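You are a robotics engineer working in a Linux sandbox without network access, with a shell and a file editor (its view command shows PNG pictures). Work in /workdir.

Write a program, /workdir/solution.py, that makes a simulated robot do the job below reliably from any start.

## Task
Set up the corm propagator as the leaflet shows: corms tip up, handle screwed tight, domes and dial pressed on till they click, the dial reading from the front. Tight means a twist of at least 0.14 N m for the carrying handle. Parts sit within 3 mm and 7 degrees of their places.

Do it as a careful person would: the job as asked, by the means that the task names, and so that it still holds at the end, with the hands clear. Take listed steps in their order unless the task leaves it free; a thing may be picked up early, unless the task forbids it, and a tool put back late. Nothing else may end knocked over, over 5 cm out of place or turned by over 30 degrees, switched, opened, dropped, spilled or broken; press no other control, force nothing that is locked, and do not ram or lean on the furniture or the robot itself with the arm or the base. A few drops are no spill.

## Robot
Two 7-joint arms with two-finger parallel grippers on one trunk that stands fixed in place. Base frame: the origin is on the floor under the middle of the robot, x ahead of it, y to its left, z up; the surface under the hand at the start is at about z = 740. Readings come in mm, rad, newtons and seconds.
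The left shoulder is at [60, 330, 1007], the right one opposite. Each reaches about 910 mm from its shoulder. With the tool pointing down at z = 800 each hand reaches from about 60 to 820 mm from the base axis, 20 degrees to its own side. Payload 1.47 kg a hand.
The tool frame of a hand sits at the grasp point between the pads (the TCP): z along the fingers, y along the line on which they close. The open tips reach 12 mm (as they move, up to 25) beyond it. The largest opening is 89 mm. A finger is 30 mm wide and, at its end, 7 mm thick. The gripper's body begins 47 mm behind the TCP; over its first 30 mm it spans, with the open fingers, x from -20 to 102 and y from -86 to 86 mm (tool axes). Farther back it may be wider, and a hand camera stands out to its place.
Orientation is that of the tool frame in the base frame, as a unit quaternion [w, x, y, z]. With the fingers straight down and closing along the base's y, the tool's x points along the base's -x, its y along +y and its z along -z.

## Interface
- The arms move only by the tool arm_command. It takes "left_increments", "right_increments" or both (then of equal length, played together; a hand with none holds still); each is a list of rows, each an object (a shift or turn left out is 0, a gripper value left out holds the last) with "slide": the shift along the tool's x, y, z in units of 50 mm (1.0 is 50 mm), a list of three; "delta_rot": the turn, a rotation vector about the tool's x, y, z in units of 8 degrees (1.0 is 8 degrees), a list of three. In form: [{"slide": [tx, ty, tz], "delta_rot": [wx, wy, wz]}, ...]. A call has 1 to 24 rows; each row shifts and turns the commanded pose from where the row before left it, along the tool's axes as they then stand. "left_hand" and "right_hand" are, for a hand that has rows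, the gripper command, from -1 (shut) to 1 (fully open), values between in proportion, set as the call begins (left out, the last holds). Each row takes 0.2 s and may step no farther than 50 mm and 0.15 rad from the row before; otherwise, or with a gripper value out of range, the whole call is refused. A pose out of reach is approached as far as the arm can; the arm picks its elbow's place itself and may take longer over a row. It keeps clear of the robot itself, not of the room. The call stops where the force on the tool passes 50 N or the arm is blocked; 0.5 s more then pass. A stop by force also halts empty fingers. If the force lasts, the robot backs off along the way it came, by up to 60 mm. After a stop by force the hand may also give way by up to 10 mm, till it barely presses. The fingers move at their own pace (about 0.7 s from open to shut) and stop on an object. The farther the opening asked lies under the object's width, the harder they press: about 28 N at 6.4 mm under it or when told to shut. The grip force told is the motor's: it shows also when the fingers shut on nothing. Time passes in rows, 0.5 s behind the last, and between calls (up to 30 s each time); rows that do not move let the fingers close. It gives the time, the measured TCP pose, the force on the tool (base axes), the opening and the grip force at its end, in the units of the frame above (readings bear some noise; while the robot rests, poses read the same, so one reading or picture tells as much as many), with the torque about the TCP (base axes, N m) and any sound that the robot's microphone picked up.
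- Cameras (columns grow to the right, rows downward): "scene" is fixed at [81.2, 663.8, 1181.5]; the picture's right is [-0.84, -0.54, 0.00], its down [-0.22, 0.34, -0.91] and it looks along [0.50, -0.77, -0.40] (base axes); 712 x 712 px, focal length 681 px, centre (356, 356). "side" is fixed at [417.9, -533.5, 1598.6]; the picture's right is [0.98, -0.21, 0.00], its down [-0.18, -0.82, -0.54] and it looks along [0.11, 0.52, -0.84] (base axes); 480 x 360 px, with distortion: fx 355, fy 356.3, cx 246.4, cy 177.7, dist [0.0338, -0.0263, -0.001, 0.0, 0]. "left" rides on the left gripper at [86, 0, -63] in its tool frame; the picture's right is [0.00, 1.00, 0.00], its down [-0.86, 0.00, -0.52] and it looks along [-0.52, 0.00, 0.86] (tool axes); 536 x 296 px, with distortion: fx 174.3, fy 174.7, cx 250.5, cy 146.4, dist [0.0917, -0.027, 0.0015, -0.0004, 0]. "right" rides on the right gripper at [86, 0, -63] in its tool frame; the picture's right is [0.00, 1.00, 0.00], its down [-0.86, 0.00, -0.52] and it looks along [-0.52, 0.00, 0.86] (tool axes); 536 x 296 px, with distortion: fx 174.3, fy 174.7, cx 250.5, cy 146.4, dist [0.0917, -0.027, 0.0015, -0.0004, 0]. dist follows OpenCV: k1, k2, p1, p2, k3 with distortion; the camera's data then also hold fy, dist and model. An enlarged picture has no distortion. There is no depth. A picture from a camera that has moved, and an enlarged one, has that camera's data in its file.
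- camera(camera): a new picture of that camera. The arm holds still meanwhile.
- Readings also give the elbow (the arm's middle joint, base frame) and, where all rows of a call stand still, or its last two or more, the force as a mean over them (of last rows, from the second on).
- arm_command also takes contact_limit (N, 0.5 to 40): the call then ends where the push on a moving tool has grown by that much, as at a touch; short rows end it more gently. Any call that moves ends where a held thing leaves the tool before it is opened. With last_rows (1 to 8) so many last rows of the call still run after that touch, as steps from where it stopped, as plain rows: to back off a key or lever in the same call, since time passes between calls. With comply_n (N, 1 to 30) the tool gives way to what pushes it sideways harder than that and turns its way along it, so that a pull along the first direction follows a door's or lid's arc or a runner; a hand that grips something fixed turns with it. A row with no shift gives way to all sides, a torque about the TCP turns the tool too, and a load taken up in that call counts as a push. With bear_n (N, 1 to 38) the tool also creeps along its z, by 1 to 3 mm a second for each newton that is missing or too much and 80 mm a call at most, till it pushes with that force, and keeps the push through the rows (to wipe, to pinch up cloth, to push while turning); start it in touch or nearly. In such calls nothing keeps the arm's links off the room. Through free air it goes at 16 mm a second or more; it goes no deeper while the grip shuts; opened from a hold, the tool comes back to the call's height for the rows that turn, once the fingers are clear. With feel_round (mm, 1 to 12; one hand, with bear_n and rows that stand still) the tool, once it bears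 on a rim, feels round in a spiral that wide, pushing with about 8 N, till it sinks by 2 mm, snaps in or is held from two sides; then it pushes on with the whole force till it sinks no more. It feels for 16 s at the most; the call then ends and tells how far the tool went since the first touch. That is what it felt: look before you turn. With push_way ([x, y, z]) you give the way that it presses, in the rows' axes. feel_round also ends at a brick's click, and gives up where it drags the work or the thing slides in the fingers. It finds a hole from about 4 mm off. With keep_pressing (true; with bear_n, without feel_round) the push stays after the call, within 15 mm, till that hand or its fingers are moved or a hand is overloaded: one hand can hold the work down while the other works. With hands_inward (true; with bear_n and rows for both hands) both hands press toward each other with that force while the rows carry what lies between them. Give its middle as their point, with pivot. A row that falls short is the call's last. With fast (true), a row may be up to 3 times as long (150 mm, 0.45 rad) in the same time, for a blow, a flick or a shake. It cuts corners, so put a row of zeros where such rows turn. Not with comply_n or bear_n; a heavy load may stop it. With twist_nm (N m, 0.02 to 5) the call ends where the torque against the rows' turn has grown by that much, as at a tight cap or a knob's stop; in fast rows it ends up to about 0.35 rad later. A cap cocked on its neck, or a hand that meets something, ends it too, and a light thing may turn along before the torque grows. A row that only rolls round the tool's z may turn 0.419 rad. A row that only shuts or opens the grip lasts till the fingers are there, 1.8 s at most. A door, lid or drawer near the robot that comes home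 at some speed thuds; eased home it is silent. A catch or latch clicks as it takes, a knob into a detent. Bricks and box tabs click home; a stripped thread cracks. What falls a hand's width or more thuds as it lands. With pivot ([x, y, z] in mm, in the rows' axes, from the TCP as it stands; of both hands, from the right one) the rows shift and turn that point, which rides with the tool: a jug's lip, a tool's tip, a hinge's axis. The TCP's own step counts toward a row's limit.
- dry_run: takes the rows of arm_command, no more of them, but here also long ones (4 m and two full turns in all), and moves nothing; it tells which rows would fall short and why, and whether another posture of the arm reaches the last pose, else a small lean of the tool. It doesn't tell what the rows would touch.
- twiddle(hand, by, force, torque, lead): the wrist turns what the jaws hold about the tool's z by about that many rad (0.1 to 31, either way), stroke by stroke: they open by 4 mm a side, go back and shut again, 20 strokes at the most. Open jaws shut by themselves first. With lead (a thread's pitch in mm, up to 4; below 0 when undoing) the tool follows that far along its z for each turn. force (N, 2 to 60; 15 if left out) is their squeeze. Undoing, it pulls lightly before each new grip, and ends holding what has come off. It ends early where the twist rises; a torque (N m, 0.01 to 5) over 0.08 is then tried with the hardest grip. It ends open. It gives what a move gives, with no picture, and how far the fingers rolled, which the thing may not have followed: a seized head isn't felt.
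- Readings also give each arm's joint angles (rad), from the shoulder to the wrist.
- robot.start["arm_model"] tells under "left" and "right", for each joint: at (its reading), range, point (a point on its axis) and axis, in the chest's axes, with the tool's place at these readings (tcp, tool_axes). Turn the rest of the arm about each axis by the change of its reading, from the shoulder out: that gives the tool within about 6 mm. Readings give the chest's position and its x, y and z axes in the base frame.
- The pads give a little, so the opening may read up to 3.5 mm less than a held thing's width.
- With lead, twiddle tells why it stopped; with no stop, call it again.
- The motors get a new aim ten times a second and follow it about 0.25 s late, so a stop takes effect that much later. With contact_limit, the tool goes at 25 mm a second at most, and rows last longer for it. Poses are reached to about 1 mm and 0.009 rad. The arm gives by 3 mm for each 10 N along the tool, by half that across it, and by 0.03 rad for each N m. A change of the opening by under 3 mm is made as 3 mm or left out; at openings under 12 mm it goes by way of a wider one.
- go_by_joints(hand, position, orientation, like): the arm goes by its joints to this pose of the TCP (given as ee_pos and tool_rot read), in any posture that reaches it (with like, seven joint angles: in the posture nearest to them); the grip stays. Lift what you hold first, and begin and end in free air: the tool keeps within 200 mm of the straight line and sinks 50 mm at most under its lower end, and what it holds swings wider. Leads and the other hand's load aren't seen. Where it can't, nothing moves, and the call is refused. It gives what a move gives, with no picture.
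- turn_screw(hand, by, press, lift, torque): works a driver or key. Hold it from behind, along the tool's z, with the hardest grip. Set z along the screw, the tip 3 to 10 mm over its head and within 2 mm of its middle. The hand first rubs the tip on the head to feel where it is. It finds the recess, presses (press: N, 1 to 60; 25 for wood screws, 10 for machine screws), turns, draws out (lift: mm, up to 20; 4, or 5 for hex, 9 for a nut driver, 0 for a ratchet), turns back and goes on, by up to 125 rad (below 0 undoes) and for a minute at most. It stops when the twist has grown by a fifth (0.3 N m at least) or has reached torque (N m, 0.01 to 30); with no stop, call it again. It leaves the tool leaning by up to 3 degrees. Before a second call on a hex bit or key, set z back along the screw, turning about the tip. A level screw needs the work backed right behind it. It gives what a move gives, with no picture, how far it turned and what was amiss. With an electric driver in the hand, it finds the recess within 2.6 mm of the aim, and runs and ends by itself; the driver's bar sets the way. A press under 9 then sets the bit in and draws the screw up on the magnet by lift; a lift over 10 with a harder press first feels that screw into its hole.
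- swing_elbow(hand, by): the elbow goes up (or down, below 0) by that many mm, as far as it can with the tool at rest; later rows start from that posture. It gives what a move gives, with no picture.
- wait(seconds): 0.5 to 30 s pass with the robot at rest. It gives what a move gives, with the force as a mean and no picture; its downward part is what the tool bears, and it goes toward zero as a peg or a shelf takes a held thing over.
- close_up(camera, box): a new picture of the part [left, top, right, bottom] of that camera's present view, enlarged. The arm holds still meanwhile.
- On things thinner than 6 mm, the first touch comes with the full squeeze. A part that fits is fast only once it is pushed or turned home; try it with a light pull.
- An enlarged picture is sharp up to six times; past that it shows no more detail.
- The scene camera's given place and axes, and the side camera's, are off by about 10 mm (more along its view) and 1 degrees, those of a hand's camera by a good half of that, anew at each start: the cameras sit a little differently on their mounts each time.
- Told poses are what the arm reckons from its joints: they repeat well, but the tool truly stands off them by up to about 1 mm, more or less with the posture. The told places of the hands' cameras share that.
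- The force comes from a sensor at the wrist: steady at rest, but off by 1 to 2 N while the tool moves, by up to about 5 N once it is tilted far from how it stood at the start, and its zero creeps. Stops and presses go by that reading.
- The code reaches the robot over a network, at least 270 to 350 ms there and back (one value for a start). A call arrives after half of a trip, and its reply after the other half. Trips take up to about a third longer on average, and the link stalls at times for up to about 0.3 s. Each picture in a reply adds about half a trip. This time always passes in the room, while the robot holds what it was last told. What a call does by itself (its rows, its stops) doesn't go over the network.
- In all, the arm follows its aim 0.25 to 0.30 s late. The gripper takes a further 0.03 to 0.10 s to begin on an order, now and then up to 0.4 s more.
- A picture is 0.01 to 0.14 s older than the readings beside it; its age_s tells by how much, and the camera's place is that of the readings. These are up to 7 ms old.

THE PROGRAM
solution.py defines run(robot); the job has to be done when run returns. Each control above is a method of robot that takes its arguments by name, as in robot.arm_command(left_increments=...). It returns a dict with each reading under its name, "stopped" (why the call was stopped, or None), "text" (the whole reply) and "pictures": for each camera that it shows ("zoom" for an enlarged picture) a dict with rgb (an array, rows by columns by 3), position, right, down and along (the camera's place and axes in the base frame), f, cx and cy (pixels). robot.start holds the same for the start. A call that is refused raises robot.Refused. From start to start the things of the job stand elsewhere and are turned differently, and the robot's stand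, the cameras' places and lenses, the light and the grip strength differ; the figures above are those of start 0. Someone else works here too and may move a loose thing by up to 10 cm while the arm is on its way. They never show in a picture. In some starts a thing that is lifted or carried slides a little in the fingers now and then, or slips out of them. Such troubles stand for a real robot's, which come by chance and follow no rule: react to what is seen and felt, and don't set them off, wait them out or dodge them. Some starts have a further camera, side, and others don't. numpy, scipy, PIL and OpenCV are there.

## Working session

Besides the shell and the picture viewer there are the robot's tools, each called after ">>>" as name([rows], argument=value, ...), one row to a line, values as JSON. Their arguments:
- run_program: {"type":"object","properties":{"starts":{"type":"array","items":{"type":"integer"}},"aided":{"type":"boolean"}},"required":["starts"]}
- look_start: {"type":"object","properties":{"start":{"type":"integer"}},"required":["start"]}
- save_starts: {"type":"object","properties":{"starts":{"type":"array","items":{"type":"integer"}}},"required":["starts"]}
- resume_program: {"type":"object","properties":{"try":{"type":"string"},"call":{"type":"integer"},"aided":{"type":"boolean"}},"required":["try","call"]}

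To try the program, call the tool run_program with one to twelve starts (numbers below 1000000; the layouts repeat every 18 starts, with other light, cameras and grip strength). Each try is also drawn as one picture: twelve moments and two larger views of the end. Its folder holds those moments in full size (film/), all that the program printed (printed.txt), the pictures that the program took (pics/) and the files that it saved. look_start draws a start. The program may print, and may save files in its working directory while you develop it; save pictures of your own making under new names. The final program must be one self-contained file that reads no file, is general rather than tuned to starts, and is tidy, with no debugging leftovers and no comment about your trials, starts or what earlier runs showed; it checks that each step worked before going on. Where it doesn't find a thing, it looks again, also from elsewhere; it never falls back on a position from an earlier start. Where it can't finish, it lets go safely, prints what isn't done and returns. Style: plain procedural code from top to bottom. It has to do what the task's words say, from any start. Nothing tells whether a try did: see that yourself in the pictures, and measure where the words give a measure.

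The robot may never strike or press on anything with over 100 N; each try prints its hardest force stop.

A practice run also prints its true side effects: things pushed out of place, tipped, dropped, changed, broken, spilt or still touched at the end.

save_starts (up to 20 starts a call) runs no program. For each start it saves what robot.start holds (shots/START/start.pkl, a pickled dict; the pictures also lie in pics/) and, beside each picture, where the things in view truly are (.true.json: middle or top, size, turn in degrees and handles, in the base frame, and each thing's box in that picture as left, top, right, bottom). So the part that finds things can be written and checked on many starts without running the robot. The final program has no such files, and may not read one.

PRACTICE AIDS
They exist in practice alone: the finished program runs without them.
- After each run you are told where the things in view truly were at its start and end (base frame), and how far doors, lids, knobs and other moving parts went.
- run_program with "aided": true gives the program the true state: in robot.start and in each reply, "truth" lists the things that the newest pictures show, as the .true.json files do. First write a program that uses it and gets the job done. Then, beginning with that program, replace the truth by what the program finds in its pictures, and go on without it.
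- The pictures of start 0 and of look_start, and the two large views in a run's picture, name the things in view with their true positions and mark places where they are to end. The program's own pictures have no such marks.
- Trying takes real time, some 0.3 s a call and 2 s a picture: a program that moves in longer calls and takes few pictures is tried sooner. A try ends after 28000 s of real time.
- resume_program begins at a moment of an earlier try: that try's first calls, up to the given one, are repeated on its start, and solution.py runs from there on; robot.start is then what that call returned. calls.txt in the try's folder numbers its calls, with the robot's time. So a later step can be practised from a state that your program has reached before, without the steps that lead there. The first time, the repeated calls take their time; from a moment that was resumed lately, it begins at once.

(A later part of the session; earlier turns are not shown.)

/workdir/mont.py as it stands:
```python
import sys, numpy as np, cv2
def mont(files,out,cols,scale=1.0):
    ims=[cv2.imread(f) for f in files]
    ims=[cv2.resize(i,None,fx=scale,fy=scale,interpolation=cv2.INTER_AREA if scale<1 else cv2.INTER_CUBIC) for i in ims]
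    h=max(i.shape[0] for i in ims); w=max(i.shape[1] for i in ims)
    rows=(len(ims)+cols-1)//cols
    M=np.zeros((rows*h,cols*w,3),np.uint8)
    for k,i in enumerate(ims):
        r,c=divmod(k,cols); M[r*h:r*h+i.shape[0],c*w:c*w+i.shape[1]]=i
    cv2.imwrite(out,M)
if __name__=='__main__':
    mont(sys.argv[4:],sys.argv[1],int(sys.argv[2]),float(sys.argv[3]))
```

View /workdir/v/a.png

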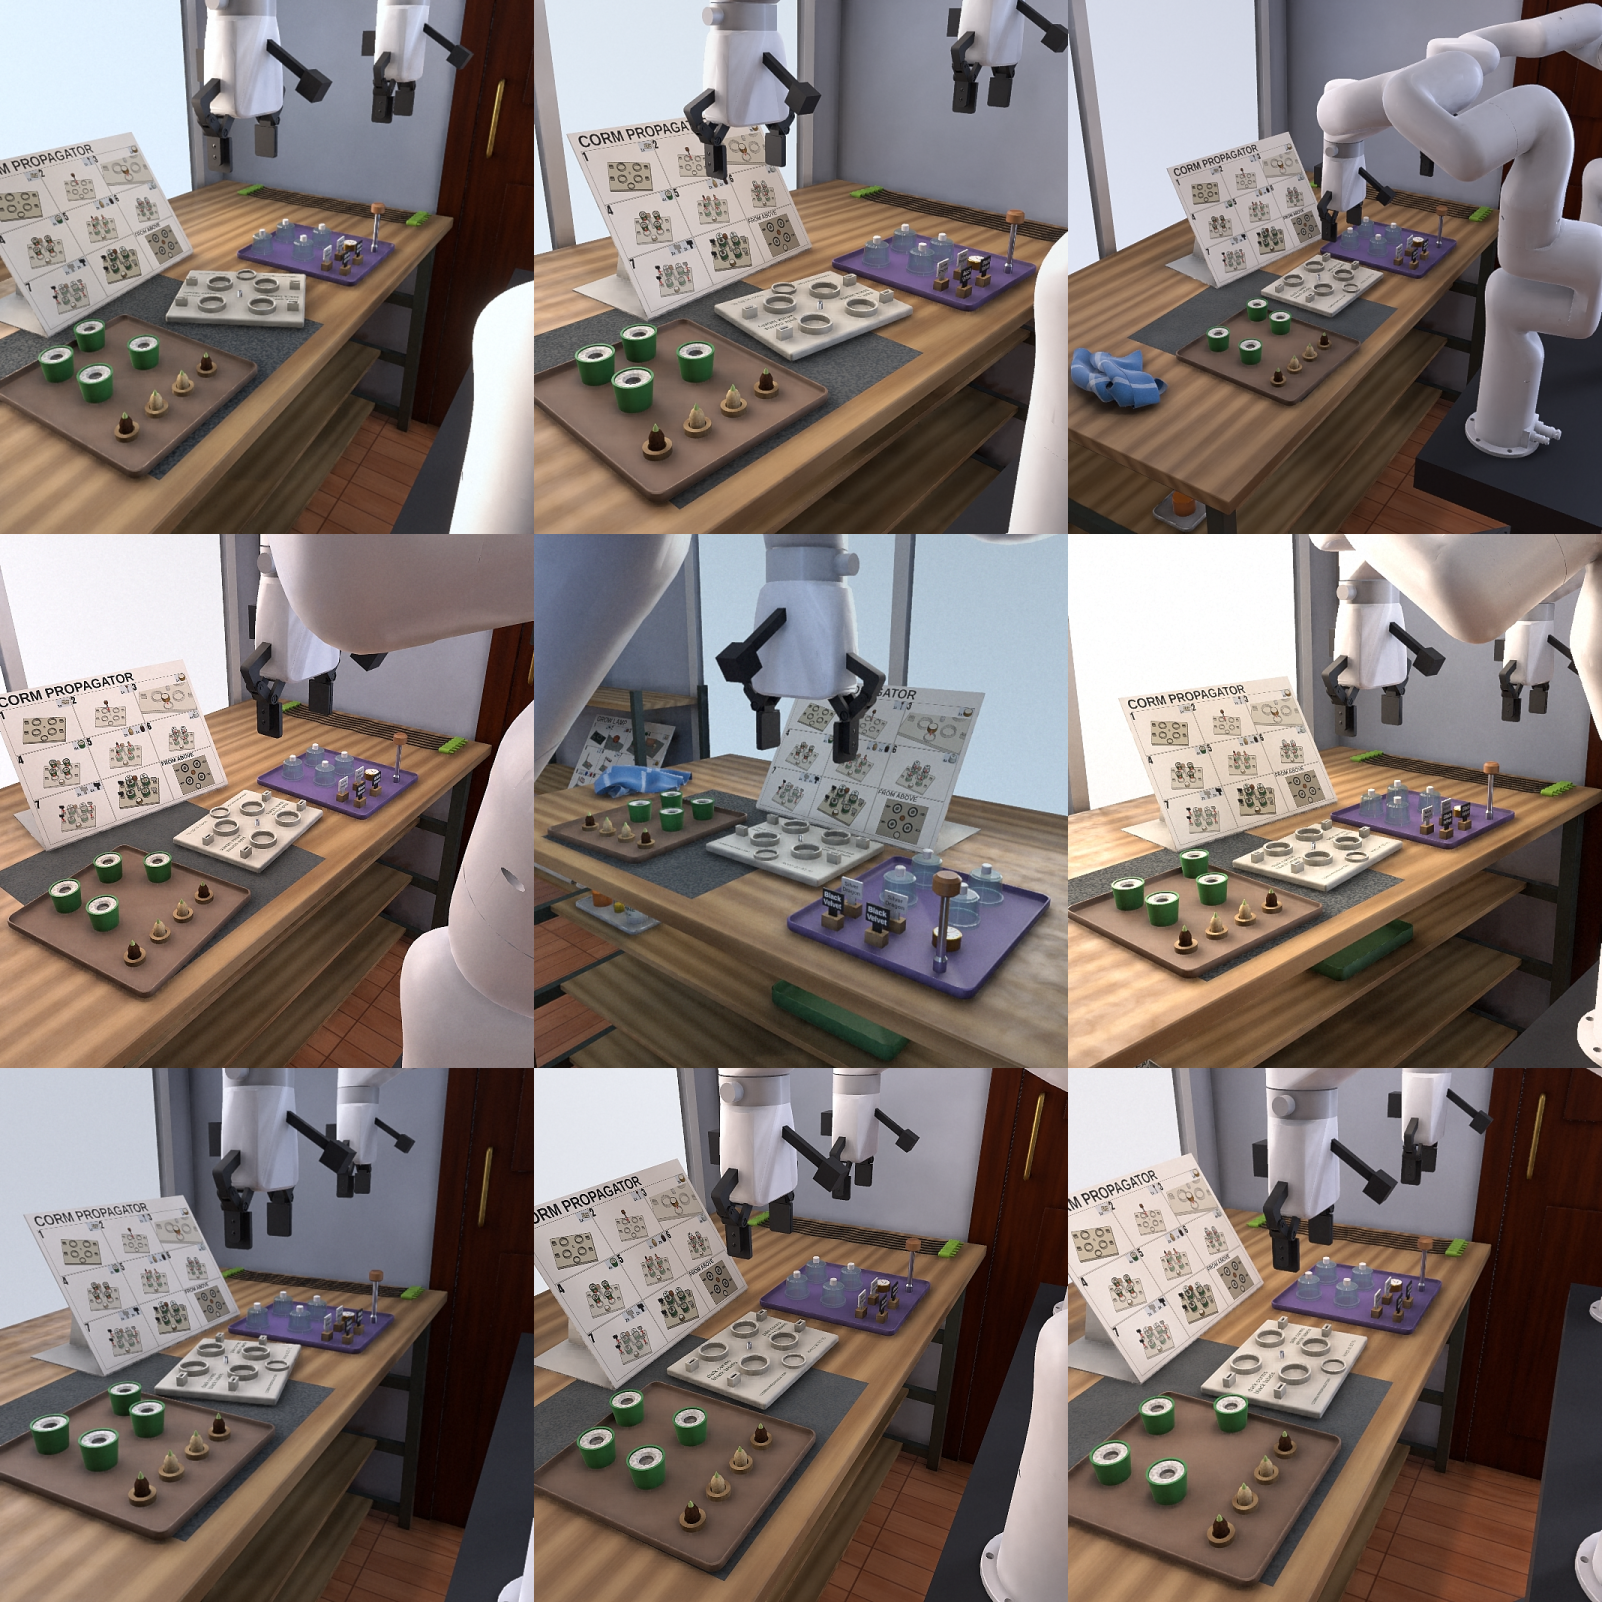

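View /workdir/v/b.png

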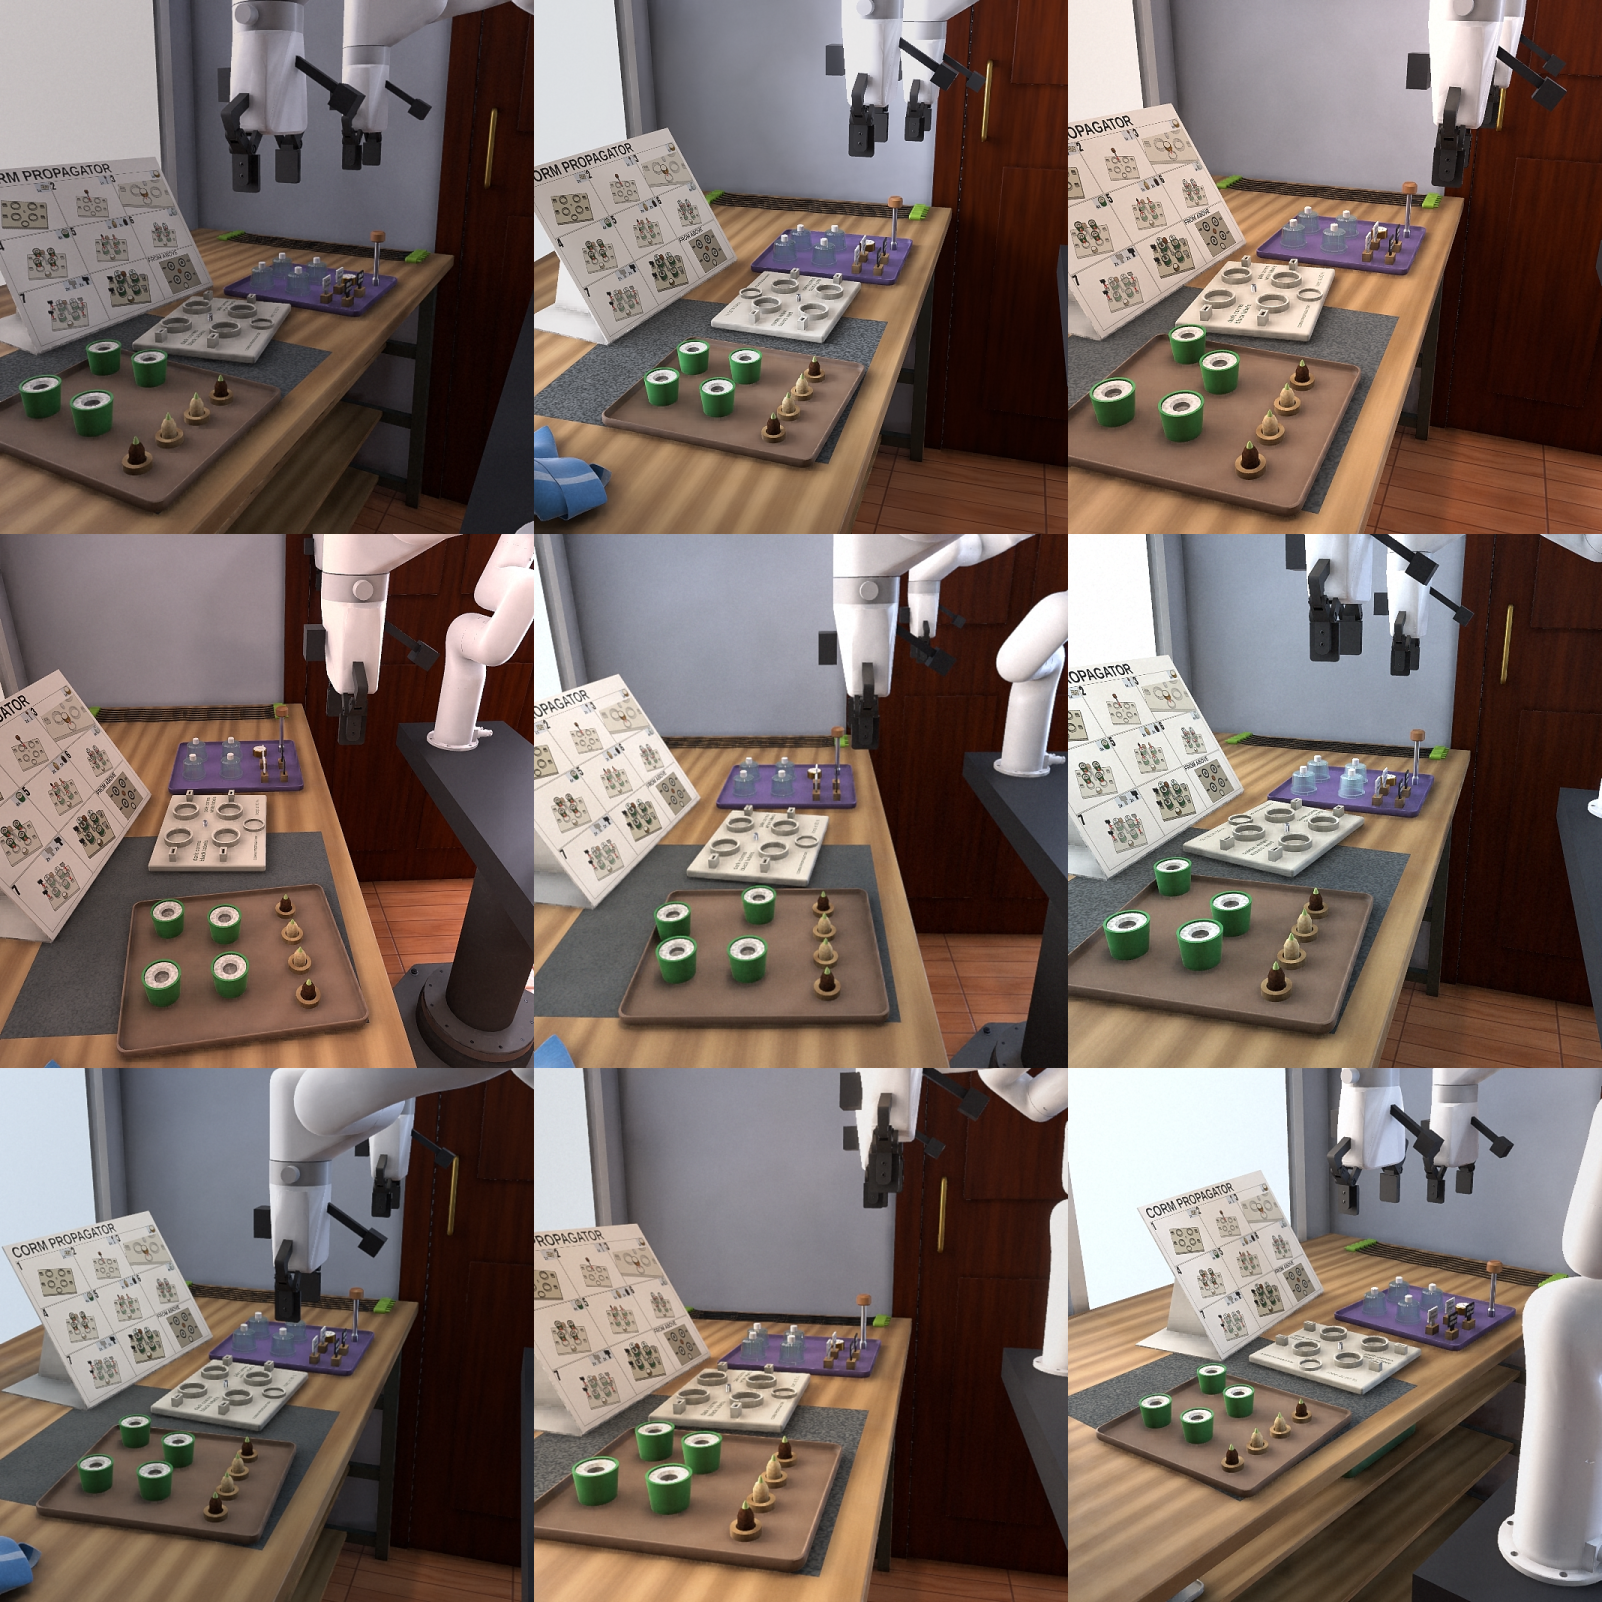

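```bash
cd /workdir; cat > lib0.py <<'E'
import numpy as np, cv2, pickle
from scipy.spatial.transform import Rotation as Rot
S={}
def note(r):
    for h in ('left','right'):
        if h+'_ee_pos' in r:
            q=r[h+'_tool_rot']
            S[h]=(np.array(r[h+'_ee_pos'],float),Rot.from_quat([q[1],q[2],q[3],q[0]]).as_matrix())
    S['r']=r
    return r
def down(yaw=0,pitch=0):
    R0=np.diag([-1.,1,-1])
    return Rot.from_euler('z',yaw,degrees=True).as_matrix()@Rot.from_euler('y',-pitch,degrees=True).as_matrix()@R0
def rows_to(p0,R0,p1,R1,step=40,astep=0.14):
    rv=Rot.from_matrix(R0.T@R1).as_rotvec()
    n=int(max(1,np.ceil(np.linalg.norm(p1-p0)/step),np.ceil(np.linalg.norm(rv)/astep)))
    rows=[];R=R0
    for i in range(n):
        rows.append({'slide':list(map(float,R.T@(p1-p0)/n/50)),'delta_rot':list(map(float,np.degrees(rv/n)/8))})
        R=R@Rot.from_rotvec(rv/n).as_matrix()
    return rows
def go(robot,h,p,R=None,grip=None,step=40,**kw):
    p0,R0=S[h]
    if R is None:R=R0
    rows=rows_to(p0,R0,np.array(p,float),R,step)
    for i in range(0,len(rows),24):
        a={h+'_increments':rows[i:i+24]}
        if grip is not None:a[h+'_hand']=grip
        r=note(robot.arm_command(**a,**kw))
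        if r['stopped']:print('STOP',r['stopped']);break
    return r
def save(name,pic):
    cv2.imwrite(name+'.png',pic['rgb'][...,::-1]); pickle.dump(pic,open(name+'.pkl','wb'))
E
cat lib0.py > solution.py; cat >> solution.py <<'E'
def run(robot):
    note(robot.start)
    go(robot,'right',[400,-400,1100],down())
    r=go(robot,'left',[640,0,1100],down(0,25))
    print(r['text']); print(r['pictures'].keys())
    r=robot.camera(camera='left'); save('L0',r['pictures']['left'])
    for i in range(3):
        for j in range(3):
            x=130+j*80;y=40+i*60
            r=robot.close_up(camera='left',box=[x,y,x+100,y+80])
            save(f'z{i}{j}',r['pictures']['zoom'])
    print(r['text']); print({k:v for k,v in r['pictures']['zoom'].items() if k!='rgb'}, r['pictures']['zoom']['rgb'].shape)
E
```

```text
(no output)
```

>>> run_program(starts=[0], aided=true)

```text
start 0: the program ran to its end; ended at 11 s after 12 calls; force stops 0; side effects: none; picture: runs/002_start0/film.png
truly, at the start (base frame, mm): propagator base middle [578.0, -25.0, 756.0], turned 28.0 degrees; green cup middle [578.0, 317.0, 762.0], turned -90.0 degrees; dark corm middle [487.0, 350.0, 761.0], turned -90.0 degrees; black corm label middle [460.0, -235.0, 769.0], turned -90.0 degrees; green cup middle [578.0, 227.0, 762.0], turned -90.0 degrees; pale corm middle [486.0, 298.0, 761.0], turned -90.0 degrees; white corm label middle [503.0, -235.0, 769.0], turned -90.0 degrees; green cup middle [661.0, 316.0, 762.0], turned -90.0 degrees; dark corm middle [486.0, 194.0, 761.0], turned -90.0 degrees; black corm label middle [460.0, -300.0, 769.0], turned -90.0 degrees; green cup middle [684.0, 238.0, 762.0], turned -108.0 degrees; pale corm middle [486.0, 246.0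, 761.0], turned -90.0 degrees; white corm label middle [503.0, -300.0, 769.0], turned -90.0 degrees; clear dome middle [577.0, -265.0, 770.0], turned -90.0 degrees; clear dome middle [577.0, -355.0, 770.0], turned -90.0 degrees; clear dome middle [675.0, -248.0, 770.0], turned -169.0 degrees
truly, at the end (base frame, mm): propagator base middle [578.0, -25.0, 756.0], turned 28.0 degrees; green cup middle [578.0, 317.0, 762.0], turned -90.0 degrees; dark corm middle [487.0, 350.0, 761.0], turned -90.0 degrees; black corm label middle [460.0, -235.0, 769.0], turned -90.0 degrees; green cup middle [578.0, 227.0, 762.0], turned -90.0 degrees; pale corm middle [486.0, 298.0, 761.0], turned -90.0 degrees; white corm label middle [503.0, -235.0, 769.0], turned -90.0 degrees; green cup middle [661.0, 316.0, 762.0], turned -90.0 degrees; dark corm middle [486.0, 194.0, 761.0], turned -90.0 degrees; black corm label middle [460.0, -300.0, 769.0], turned -90.0 degrees; green cup middle [684.0, 238.0, 762.0], turned -108.0 degrees; pale corm middle [486.0, 246.0, 761.0], turned -90.0 degrees; white corm label middle [503.0, -300.0, 769.0], turned -90.0 degrees; clear dome middle [577.0, -265.0, 770.0], turned -90.0 degrees; clear dome middle [577.0, -355.0, 770.0], turned -90.0 degrees; clear dome middle [675.0, -248.0, 770.0], turned -169.0 degrees
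time_s: 5.5
left_ee_pos: [640.0, -0.6, 1099.4]
left_tool_rot: [0.217, -0.001, 0.976, 0.001]
left_ft_force: [-0.1, -0.9, 0.3]
left_torque: [0.11, 0.0, 0.06]
left_finger_gap: 88.8
left_gripper_force: 0.1
left_joint angles: [0.721, 0.391, -0.171, 1.297, -0.19, 1.096, -2.51]
left_elbow: [186.1, 232.0, 1258.1]
right_ee_pos: [399.9, -399.8, 1100.2]
right_tool_rot: [0.002, -0.001, 1.0, 0.002]
right_ft_force: [-0.2, 0.3, -0.3]
right_torque: [-0.05, -0.02, 0.0]
right_finger_gap: 88.8
right_gripper_force: 0.0
right_joint angles: [0.84, -0.658, -0.712, 2.061, -0.408, 1.604, -2.918]
right_elbow: [-13.0, -462.9, 1262.8]
left joints allow a turn about the tool's z of: [0.524, -5.934]
chest position: [-0.1, -0.0, 1006.9]
chest axes: [[1.0, -0.0001, 0.0], [0.0001, 1.0, 0.0], [0.0, 0.0, 1.0]]
dict_keys([])
3.77 times; it has an f, cx and cy of its own
{'position': array([ 5.3490e+02, -3.0000e-01,  1.1218e+03]), 'right': array([-9.0e-04,  1.0e+00,  2.2e-03]), 'down': array([ 0.5539, -0.0014,  0.8325]), 'along': array([ 0.8325,  0.002 , -0.5539]), 'f': 656.5, 'cx': -56.2, 'cy': -48.4, 'age_s': 0.024} (294, 536, 3)
```

```bash
cd /workdir; ls -R runs/002_start0 | head -70; cat runs/002_start0/calls.txt; python3 mont.py v/a.png 3 1 runs/002_start0/z??.png
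```

```text
runs/002_start0:
L0.pkl
L0.png
calls.txt
film
film.png
pics
printed.txt
solution.py
z00.pkl
z00.png
z01.pkl
z01.png
z02.pkl
z02.png
z10.pkl
z10.png
z11.pkl
z11.png
z12.pkl
z12.png
z20.pkl
z20.png
z21.pkl
z21.png
z22.pkl
z22.png

runs/002_start0/film:
00_0s.png
01_0s.png
02_6s.png
03_6s.png
04_6s.png
05_6s.png
06_11s.png
07_11s.png
08_11s.png
09_11s.png
10_11s.png
11_11s.png

runs/002_start0/pics:
000_left.json
000_left.png
000_right.json
000_right.png
000_scene.json
000_scene.png
000_side.json
000_side.png
004_left.json
004_left.png
005_zoom.json
005_zoom.png
006_zoom.json
006_zoom.png
007_zoom.json
007_zoom.png
008_zoom.json
008_zoom.png
009_zoom.json
009_zoom.png
010_zoom.json
010_zoom.png
011_zoom.json
011_zoom.png
012_zoom.json
012_zoom.png
013_zoom.json
1 3.0 s arm_command
2 5.5 s arm_command
3 5.8 s camera
4 6.4 s close_up
5 6.9 s close_up
6 7.4 s close_up
7 8.0 s close_up
8 8.5 s close_up
9 9.0 s close_up
10 9.6 s close_up
11 10.1 s close_up
12 10.7 s close_up
```

View /workdir/v/a.png

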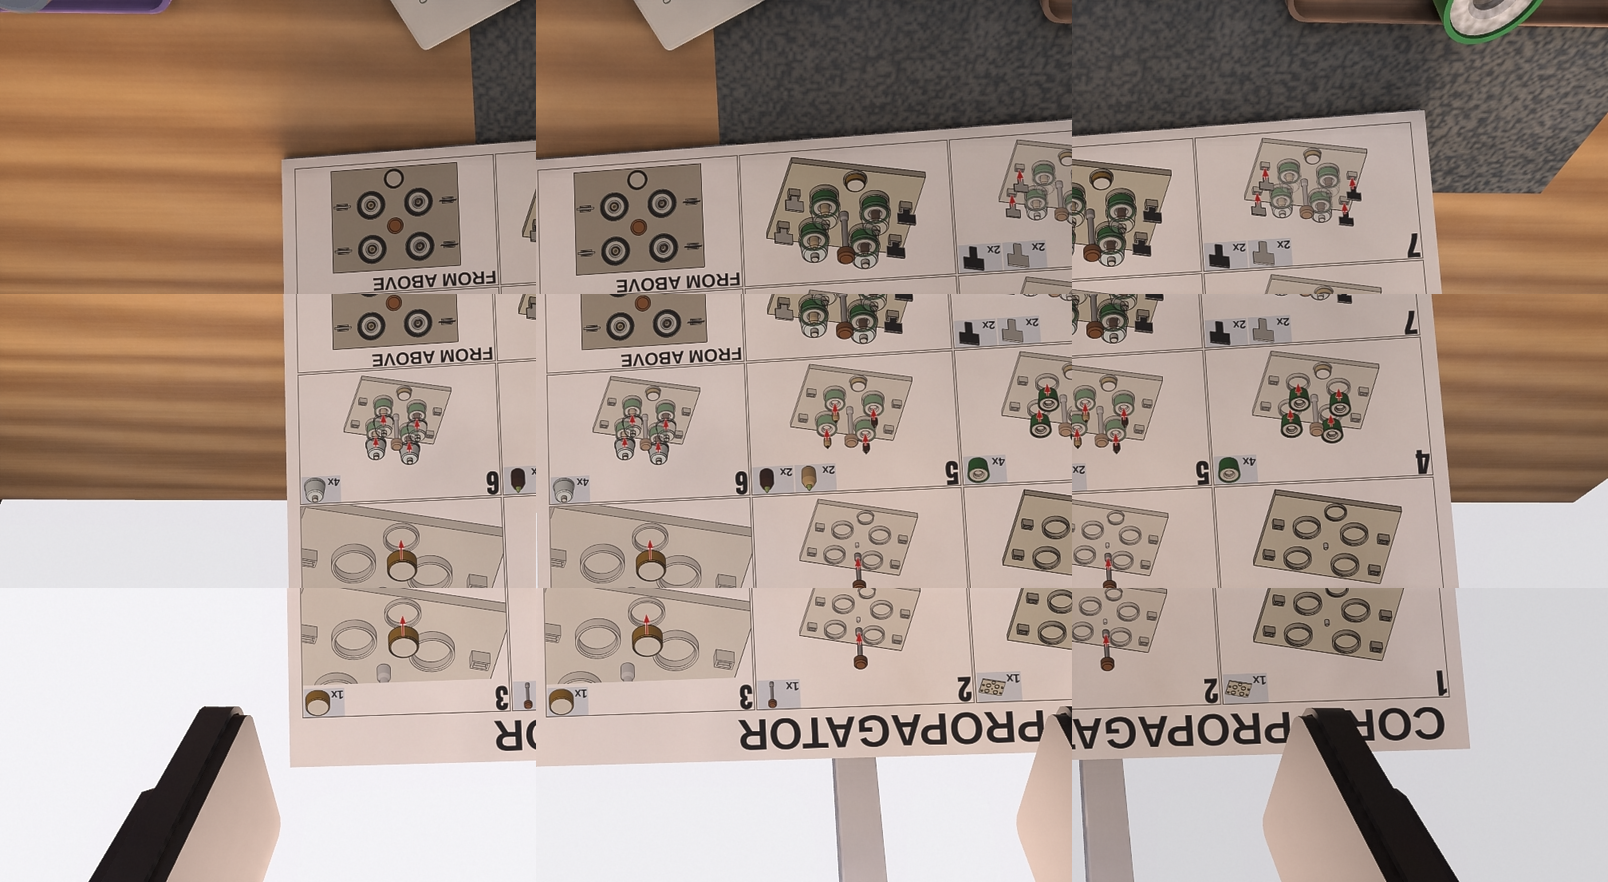

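View /workdir/runs/002_start0/film.png

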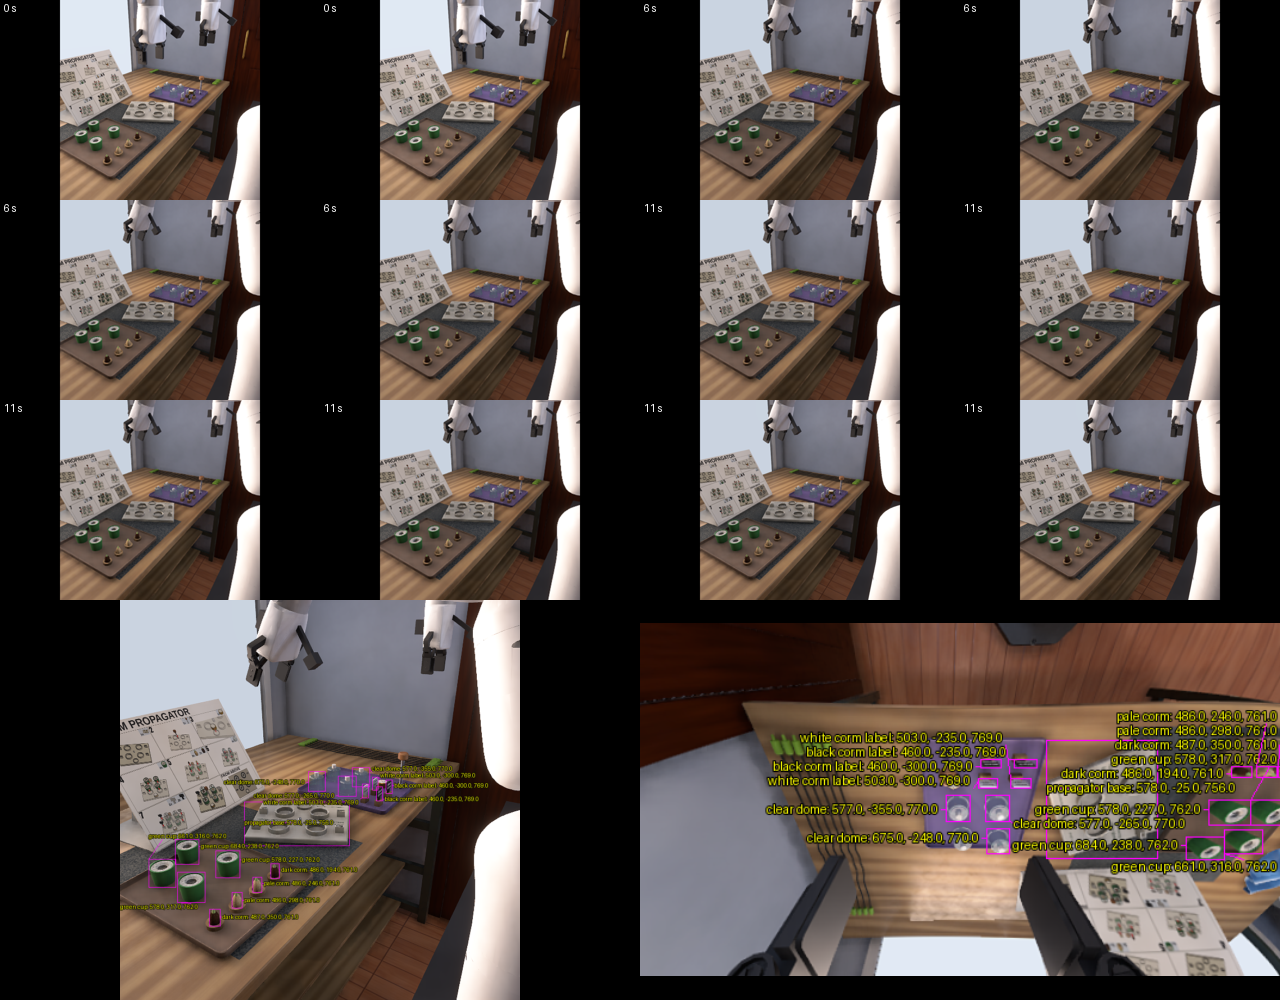

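```bash
cd /workdir; cat >> lib0.py <<'E'
def proj(pic,P):
    d=np.atleast_2d(P)-pic['position']
    z=d@pic['along'];x=d@pic['right']/z;y=d@pic['down']/z
    if 'dist' in pic:
        k1,k2,p1,p2,k3=pic['dist'];r2=x*x+y*y;g=1+k1*r2+k2*r2*r2+k3*r2**3
        x,y=x*g+2*p1*x*y+p2*(r2+2*x*x),y*g+p1*(r2+2*y*y)+2*p2*x*y
    return np.c_[pic['cx']+pic['f']*x,pic['cy']+pic.get('fy',pic['f'])*y]
def zoom(robot,h,pic,P,k=6):
    u,v=proj(pic,P)[0];H,W=pic['rgb'].shape[:2]
    w,hh=W/k/2,H/k/2
    u=min(max(u,w),W-w);v=min(max(v,hh),H-hh)
    return robot.close_up(camera=h,box=[float(u-w),float(v-hh),float(u+w),float(v+hh)])['pictures']['zoom']
E
cat lib0.py > solution.py; cat >> solution.py <<'E'
def run(robot):
    note(robot.start)
    go(robot,'right',[400,-400,1100],down())
    r=go(robot,'left',[760,0,1060],down(0,20))
    r=robot.camera(camera='left'); pic=r['pictures']['left']; save('L0',pic)
    for i in range(4):
        for j in range(3):
            x=130+j*80;y=30+i*48
            r=robot.close_up(camera='left',box=[x,y,x+100,y+55])
            save(f'z{i}{j}',r['pictures']['zoom'])
    r=go(robot,'left',[630,-25,950],down(0,-20))
    r=robot.camera(camera='left'); pic=r['pictures']['left']; save('L1',pic)
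    save('b0',zoom(robot,'left',pic,[578,-25,756],1.8))
    save('b1',zoom(robot,'left',pic,[578,-25,756],6))
    save('b2',zoom(robot,'left',pic,[540,45,756],4))
    save('b3',zoom(robot,'left',pic,[650,20,756],4))
    r=go(robot,'left',[540,270,950],down(0,0))
    r=robot.camera(camera='left'); pic=r['pictures']['left']; save('L2',pic)
    save('c0',zoom(robot,'left',pic,[578,270,756],2))
    save('c1',zoom(robot,'left',pic,[578,227,766],6))
    save('c2',zoom(robot,'left',pic,[486,220,756],4))
    r=go(robot,'right',[400,-330,950],down(0,0))
    r=robot.camera(camera='right'); pic=r['pictures']['right']; save('R0',pic)
    save('d0',zoom(robot,'right',pic,[530,-330,756],2))
    save('d1',zoom(robot,'right',pic,[577,-355,770],6))
    save('d2',zoom(robot,'right',pic,[480,-300,770],6))
    save('d3',zoom(robot,'right',pic,[510,-360,756],6))
    save('d4',zoom(robot,'right',pic,[460,-400,790],3))
E
```

```text
(no output)
```

>>> run_program(starts=[0])

```text
start 0: the program ran to its end; ended at 27 s after 33 calls; force stops 0; side effects: none; picture: runs/003_start0/film.png
truly, at the start (base frame, mm): propagator base middle [578.0, -25.0, 756.0], turned 28.0 degrees; green cup middle [578.0, 317.0, 762.0], turned -90.0 degrees; dark corm middle [487.0, 350.0, 761.0], turned -90.0 degrees; black corm label middle [460.0, -235.0, 769.0], turned -90.0 degrees; green cup middle [578.0, 227.0, 762.0], turned -90.0 degrees; pale corm middle [486.0, 298.0, 761.0], turned -90.0 degrees; white corm label middle [503.0, -235.0, 769.0], turned -90.0 degrees; green cup middle [661.0, 316.0, 762.0], turned -90.0 degrees; dark corm middle [486.0, 194.0, 761.0], turned -90.0 degrees; black corm label middle [460.0, -300.0, 769.0], turned -90.0 degrees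; green cup middle [684.0, 238.0, 762.0], turned -108.0 degrees; pale corm middle [486.0, 246.0, 761.0], turned -90.0 degrees; white corm label middle [503.0, -300.0, 769.0], turned -90.0 degrees; clear dome middle [577.0, -265.0, 770.0], turned -90.0 degrees; clear dome middle [577.0, -355.0, 770.0], turned -90.0 degrees; clear dome middle [675.0, -248.0, 770.0], turned -169.0 degrees
truly, at the end (base frame, mm): propagator base middle [578.0, -25.0, 756.0], turned 28.0 degrees; green cup middle [578.0, 317.0, 762.0], turned -90.0 degrees; dark corm middle [487.0, 350.0, 761.0], turned -90.0 degrees; black corm label middle [460.0, -235.0, 769.0], turned -90.0 degrees; green cup middle [578.0, 227.0, 762.0], turned -90.0 degrees; pale corm middle [486.0, 298.0, 761.0], turned -90.0 degrees; white corm label middle [503.0, -235.0, 769.0], turned -90.0 degrees; green cup middle [661.0, 316.0, 762.0], turned -90.0 degrees; dark corm middle [486.0, 194.0, 761.0], turned -90.0 degrees; black corm label middle [460.0, -300.0, 769.0], turned -90.0 degrees; green cup middle [684.0, 238.0, 762.0], turned -108.0 degrees; pale corm middle [486.0, 246.0, 761.0], turned -90.0 degrees; white corm label middle [503.0, -300.0, 769.0], turned -90.0 degrees; clear dome middle [577.0, -265.0, 770.0], turned -90.0 degrees; clear dome middle [577.0, -355.0, 770.0], turned -90.0 degrees; clear dome middle [675.0, -248.0, 770.0], turned -169.0 degrees
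```

```bash
cd /workdir; R=runs/003_start0; python3 mont.py v/a.png 3 1 $R/z??.png; python3 -c "
import cv2; cv2.imwrite('v/a.png',cv2.imread('v/a.png')[::-1,::-1])"; python3 mont.py v/b.png 3 1 $R/{L1,b0,b1,b2,b3,L2,c0,c1,c2,R0,d0,d1,d2,d3,d4}.png;python3 -c "
import cv2; cv2.imwrite('v/b.png',cv2.imread('v/b.png')[::-1,::-1])"
```

```text
(no output)
```

View /workdir/v/a.png

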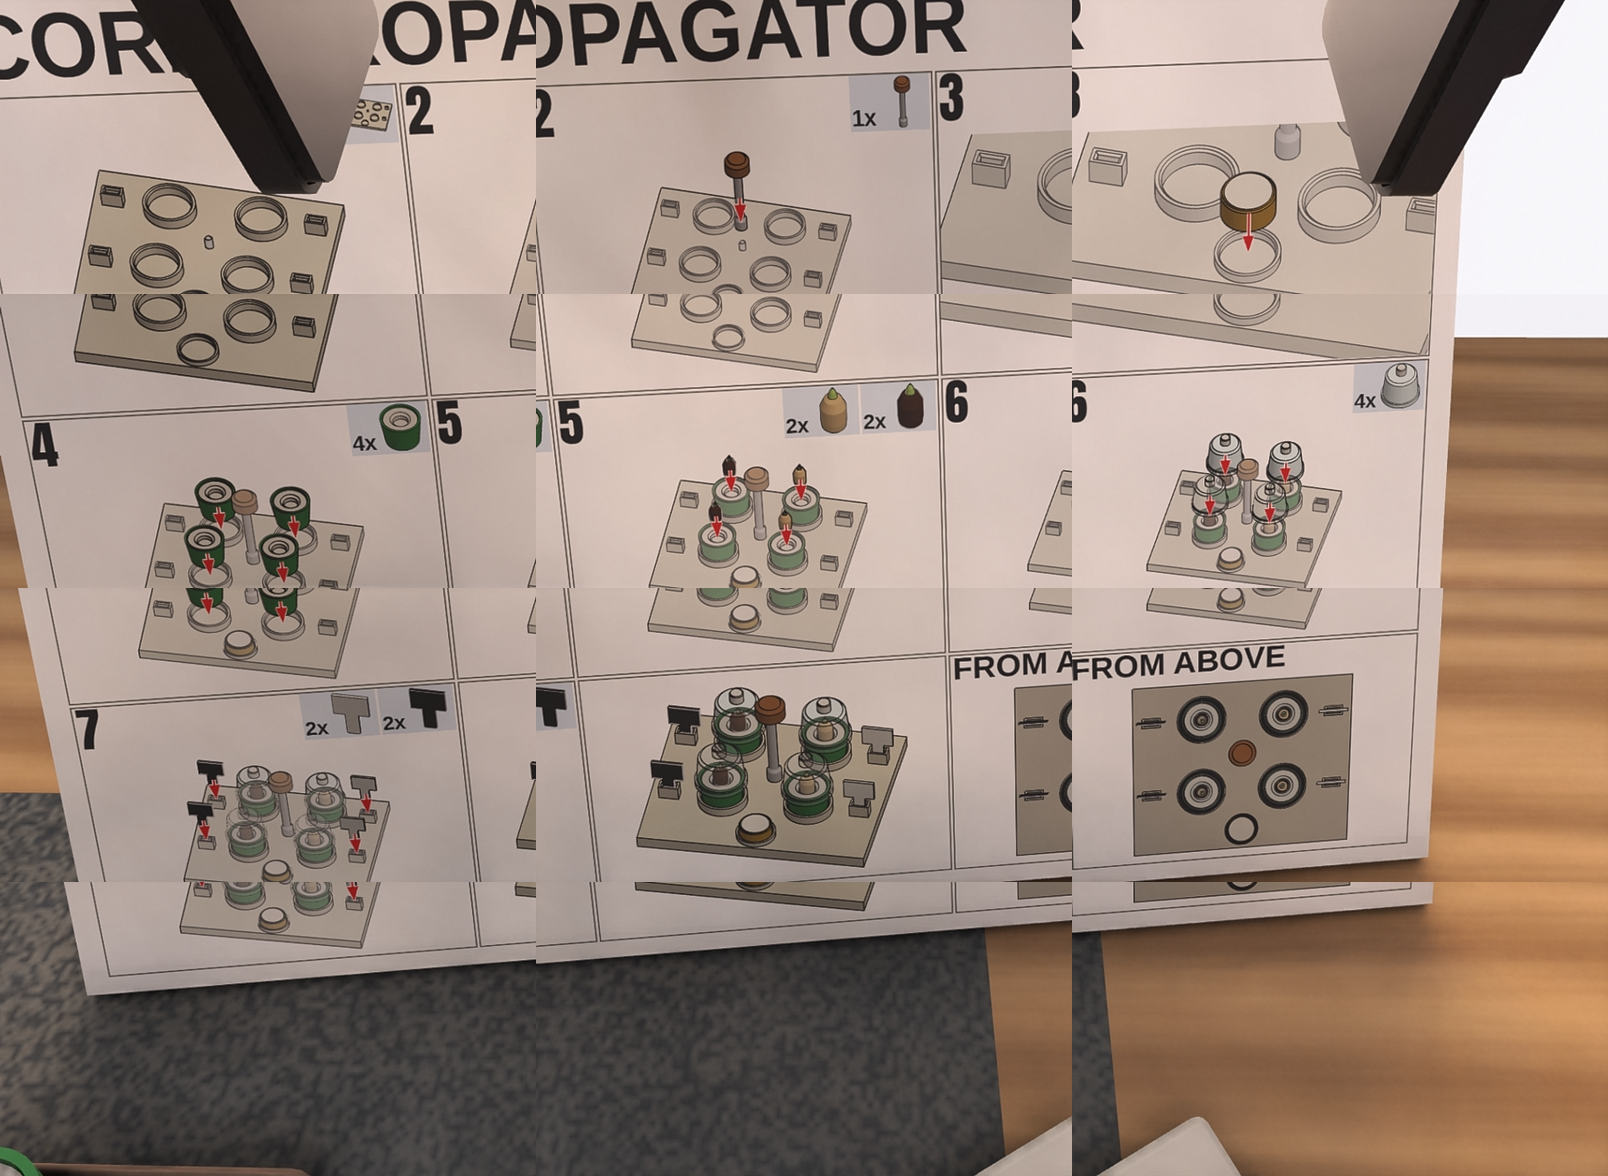

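View /workdir/v/b.png

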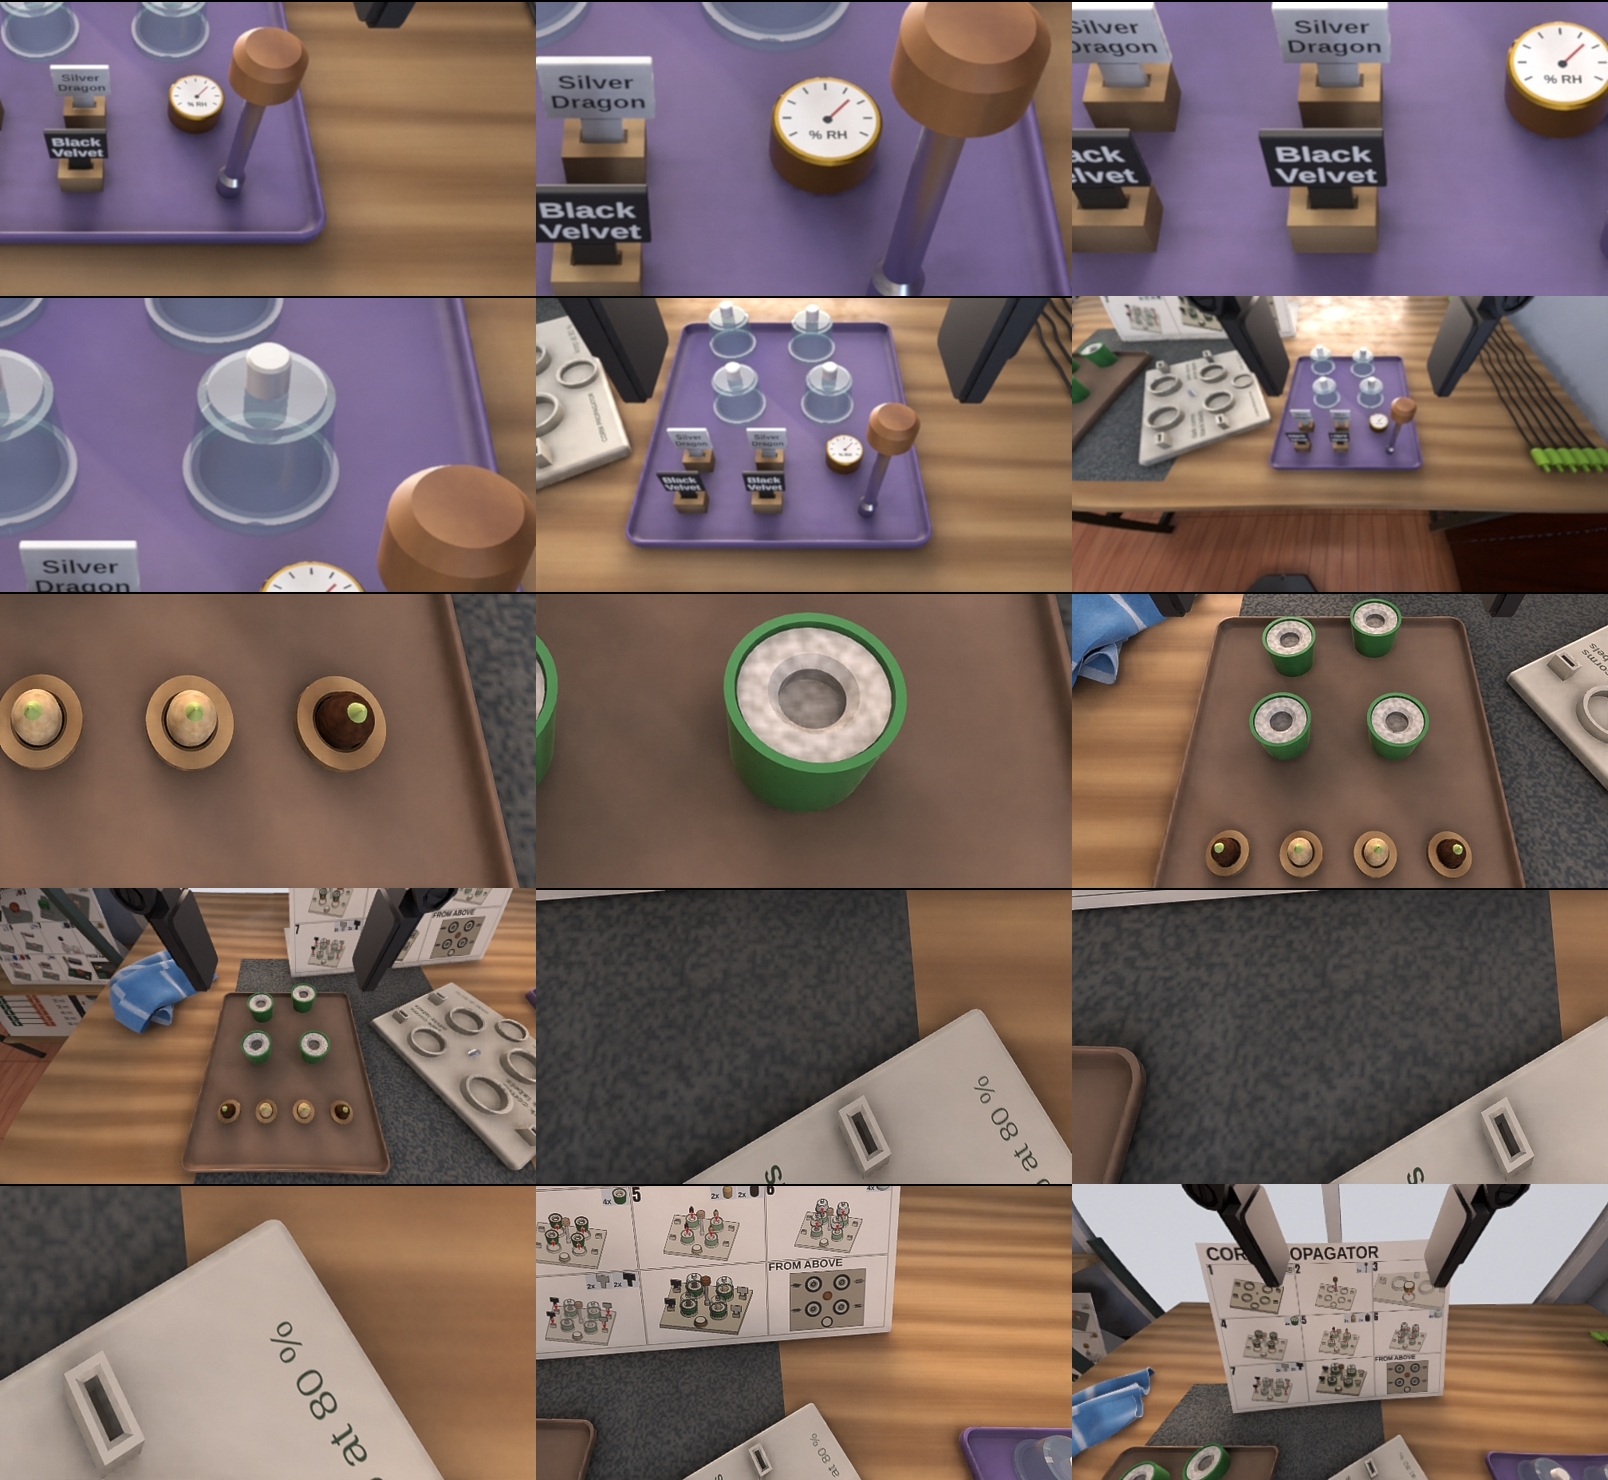

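```bash
cd /workdir; R=runs/003_start0; cat $R/printed.txt; cat $R/calls.txt | sed -n 1,40p | tr '\n' ';'; python3 -c "
import pickle
for n in ['L0','L1','L2','R0']:
    p=pickle.load(open('$R/'+n+'.pkl','rb')); print({k:v for k,v in p.items() if k!='rgb'})"
```

```text
1 2.2 s arm_command;2 5.2 s arm_command;3 5.5 s camera;4 6.1 s close_up;5 6.8 s close_up;6 7.3 s close_up;7 7.9 s close_up;8 8.4 s close_up;9 9.0 s close_up;10 9.5 s close_up;11 10.1 s close_up;12 10.6 s close_up;13 11.1 s close_up;14 11.7 s close_up;15 12.2 s close_up;16 13.5 s arm_command;17 14.0 s camera;18 14.7 s close_up;19 15.2 s close_up;20 15.8 s close_up;21 16.3 s close_up;22 19.6 s arm_command;23 19.9 s camera;24 20.5 s close_up;25 21.1 s close_up;26 21.6 s close_up;27 23.7 s arm_command;28 24.0 s camera;29 24.6 s close_up;30 25.1 s close_up;31 25.6 s close_up;32 26.1 s close_up;33 26.7 s close_up;{'position': array([ 621.1,   18.3, 1095.1]), 'right': array([-0.0027,  1.    ,  0.0027]), 'down': array([ 6.549e-01, -3.000e-04,  7.556e-01]), 'along': array([ 0.7556,  0.0037, -0.6549]), 'f': 174.3, 'cx': 250.5, 'cy': 146.4, 'fy': 174.7, 'dist': array([ 0.0917, -0.027 ,  0.0015, -0.0004,  0.    ]), 'model': 'radial', 'age_s': 0.033}
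{'position': array([ 619.5,   17.9, 1094.1]), 'right': array([-3.1e-03,  1.0e+00, -7.0e-04]), 'down': array([0.6629, 0.0026, 0.7487]), 'along': array([ 0.7486,  0.0019, -0.6629]), 'f': 174.3, 'cx': 250.5, 'cy': 146.4, 'fy': 174.7, 'dist': array([ 0.0917, -0.027 ,  0.0015, -0.0004,  0.    ]), 'model': 'radial', 'age_s': 0.053}
{'position': array([ 454.8,  271.5, 1015. ]), 'right': array([6.2e-03, 1.0e+00, 8.0e-04]), 'down': array([ 0.8564, -0.0056,  0.5163]), 'along': array([ 0.5163, -0.0025, -0.8564]), 'f': 174.3, 'cx': 250.5, 'cy': 146.4, 'fy': 174.7, 'dist': array([ 0.0917, -0.027 ,  0.0015, -0.0004,  0.    ]), 'model': 'radial', 'age_s': 0.041}
{'position': array([ 313. , -328.5, 1013.5]), 'right': array([0.0013, 1.    , 0.0074]), 'down': array([ 0.857 , -0.0049,  0.5152]), 'along': array([ 0.5152,  0.0057, -0.857 ]), 'f': 174.3, 'cx': 250.5, 'cy': 146.4, 'fy': 174.7, 'dist': array([ 0.0917, -0.027 ,  0.0015, -0.0004,  0.    ]), 'model': 'radial', 'age_s': 0.028}
```

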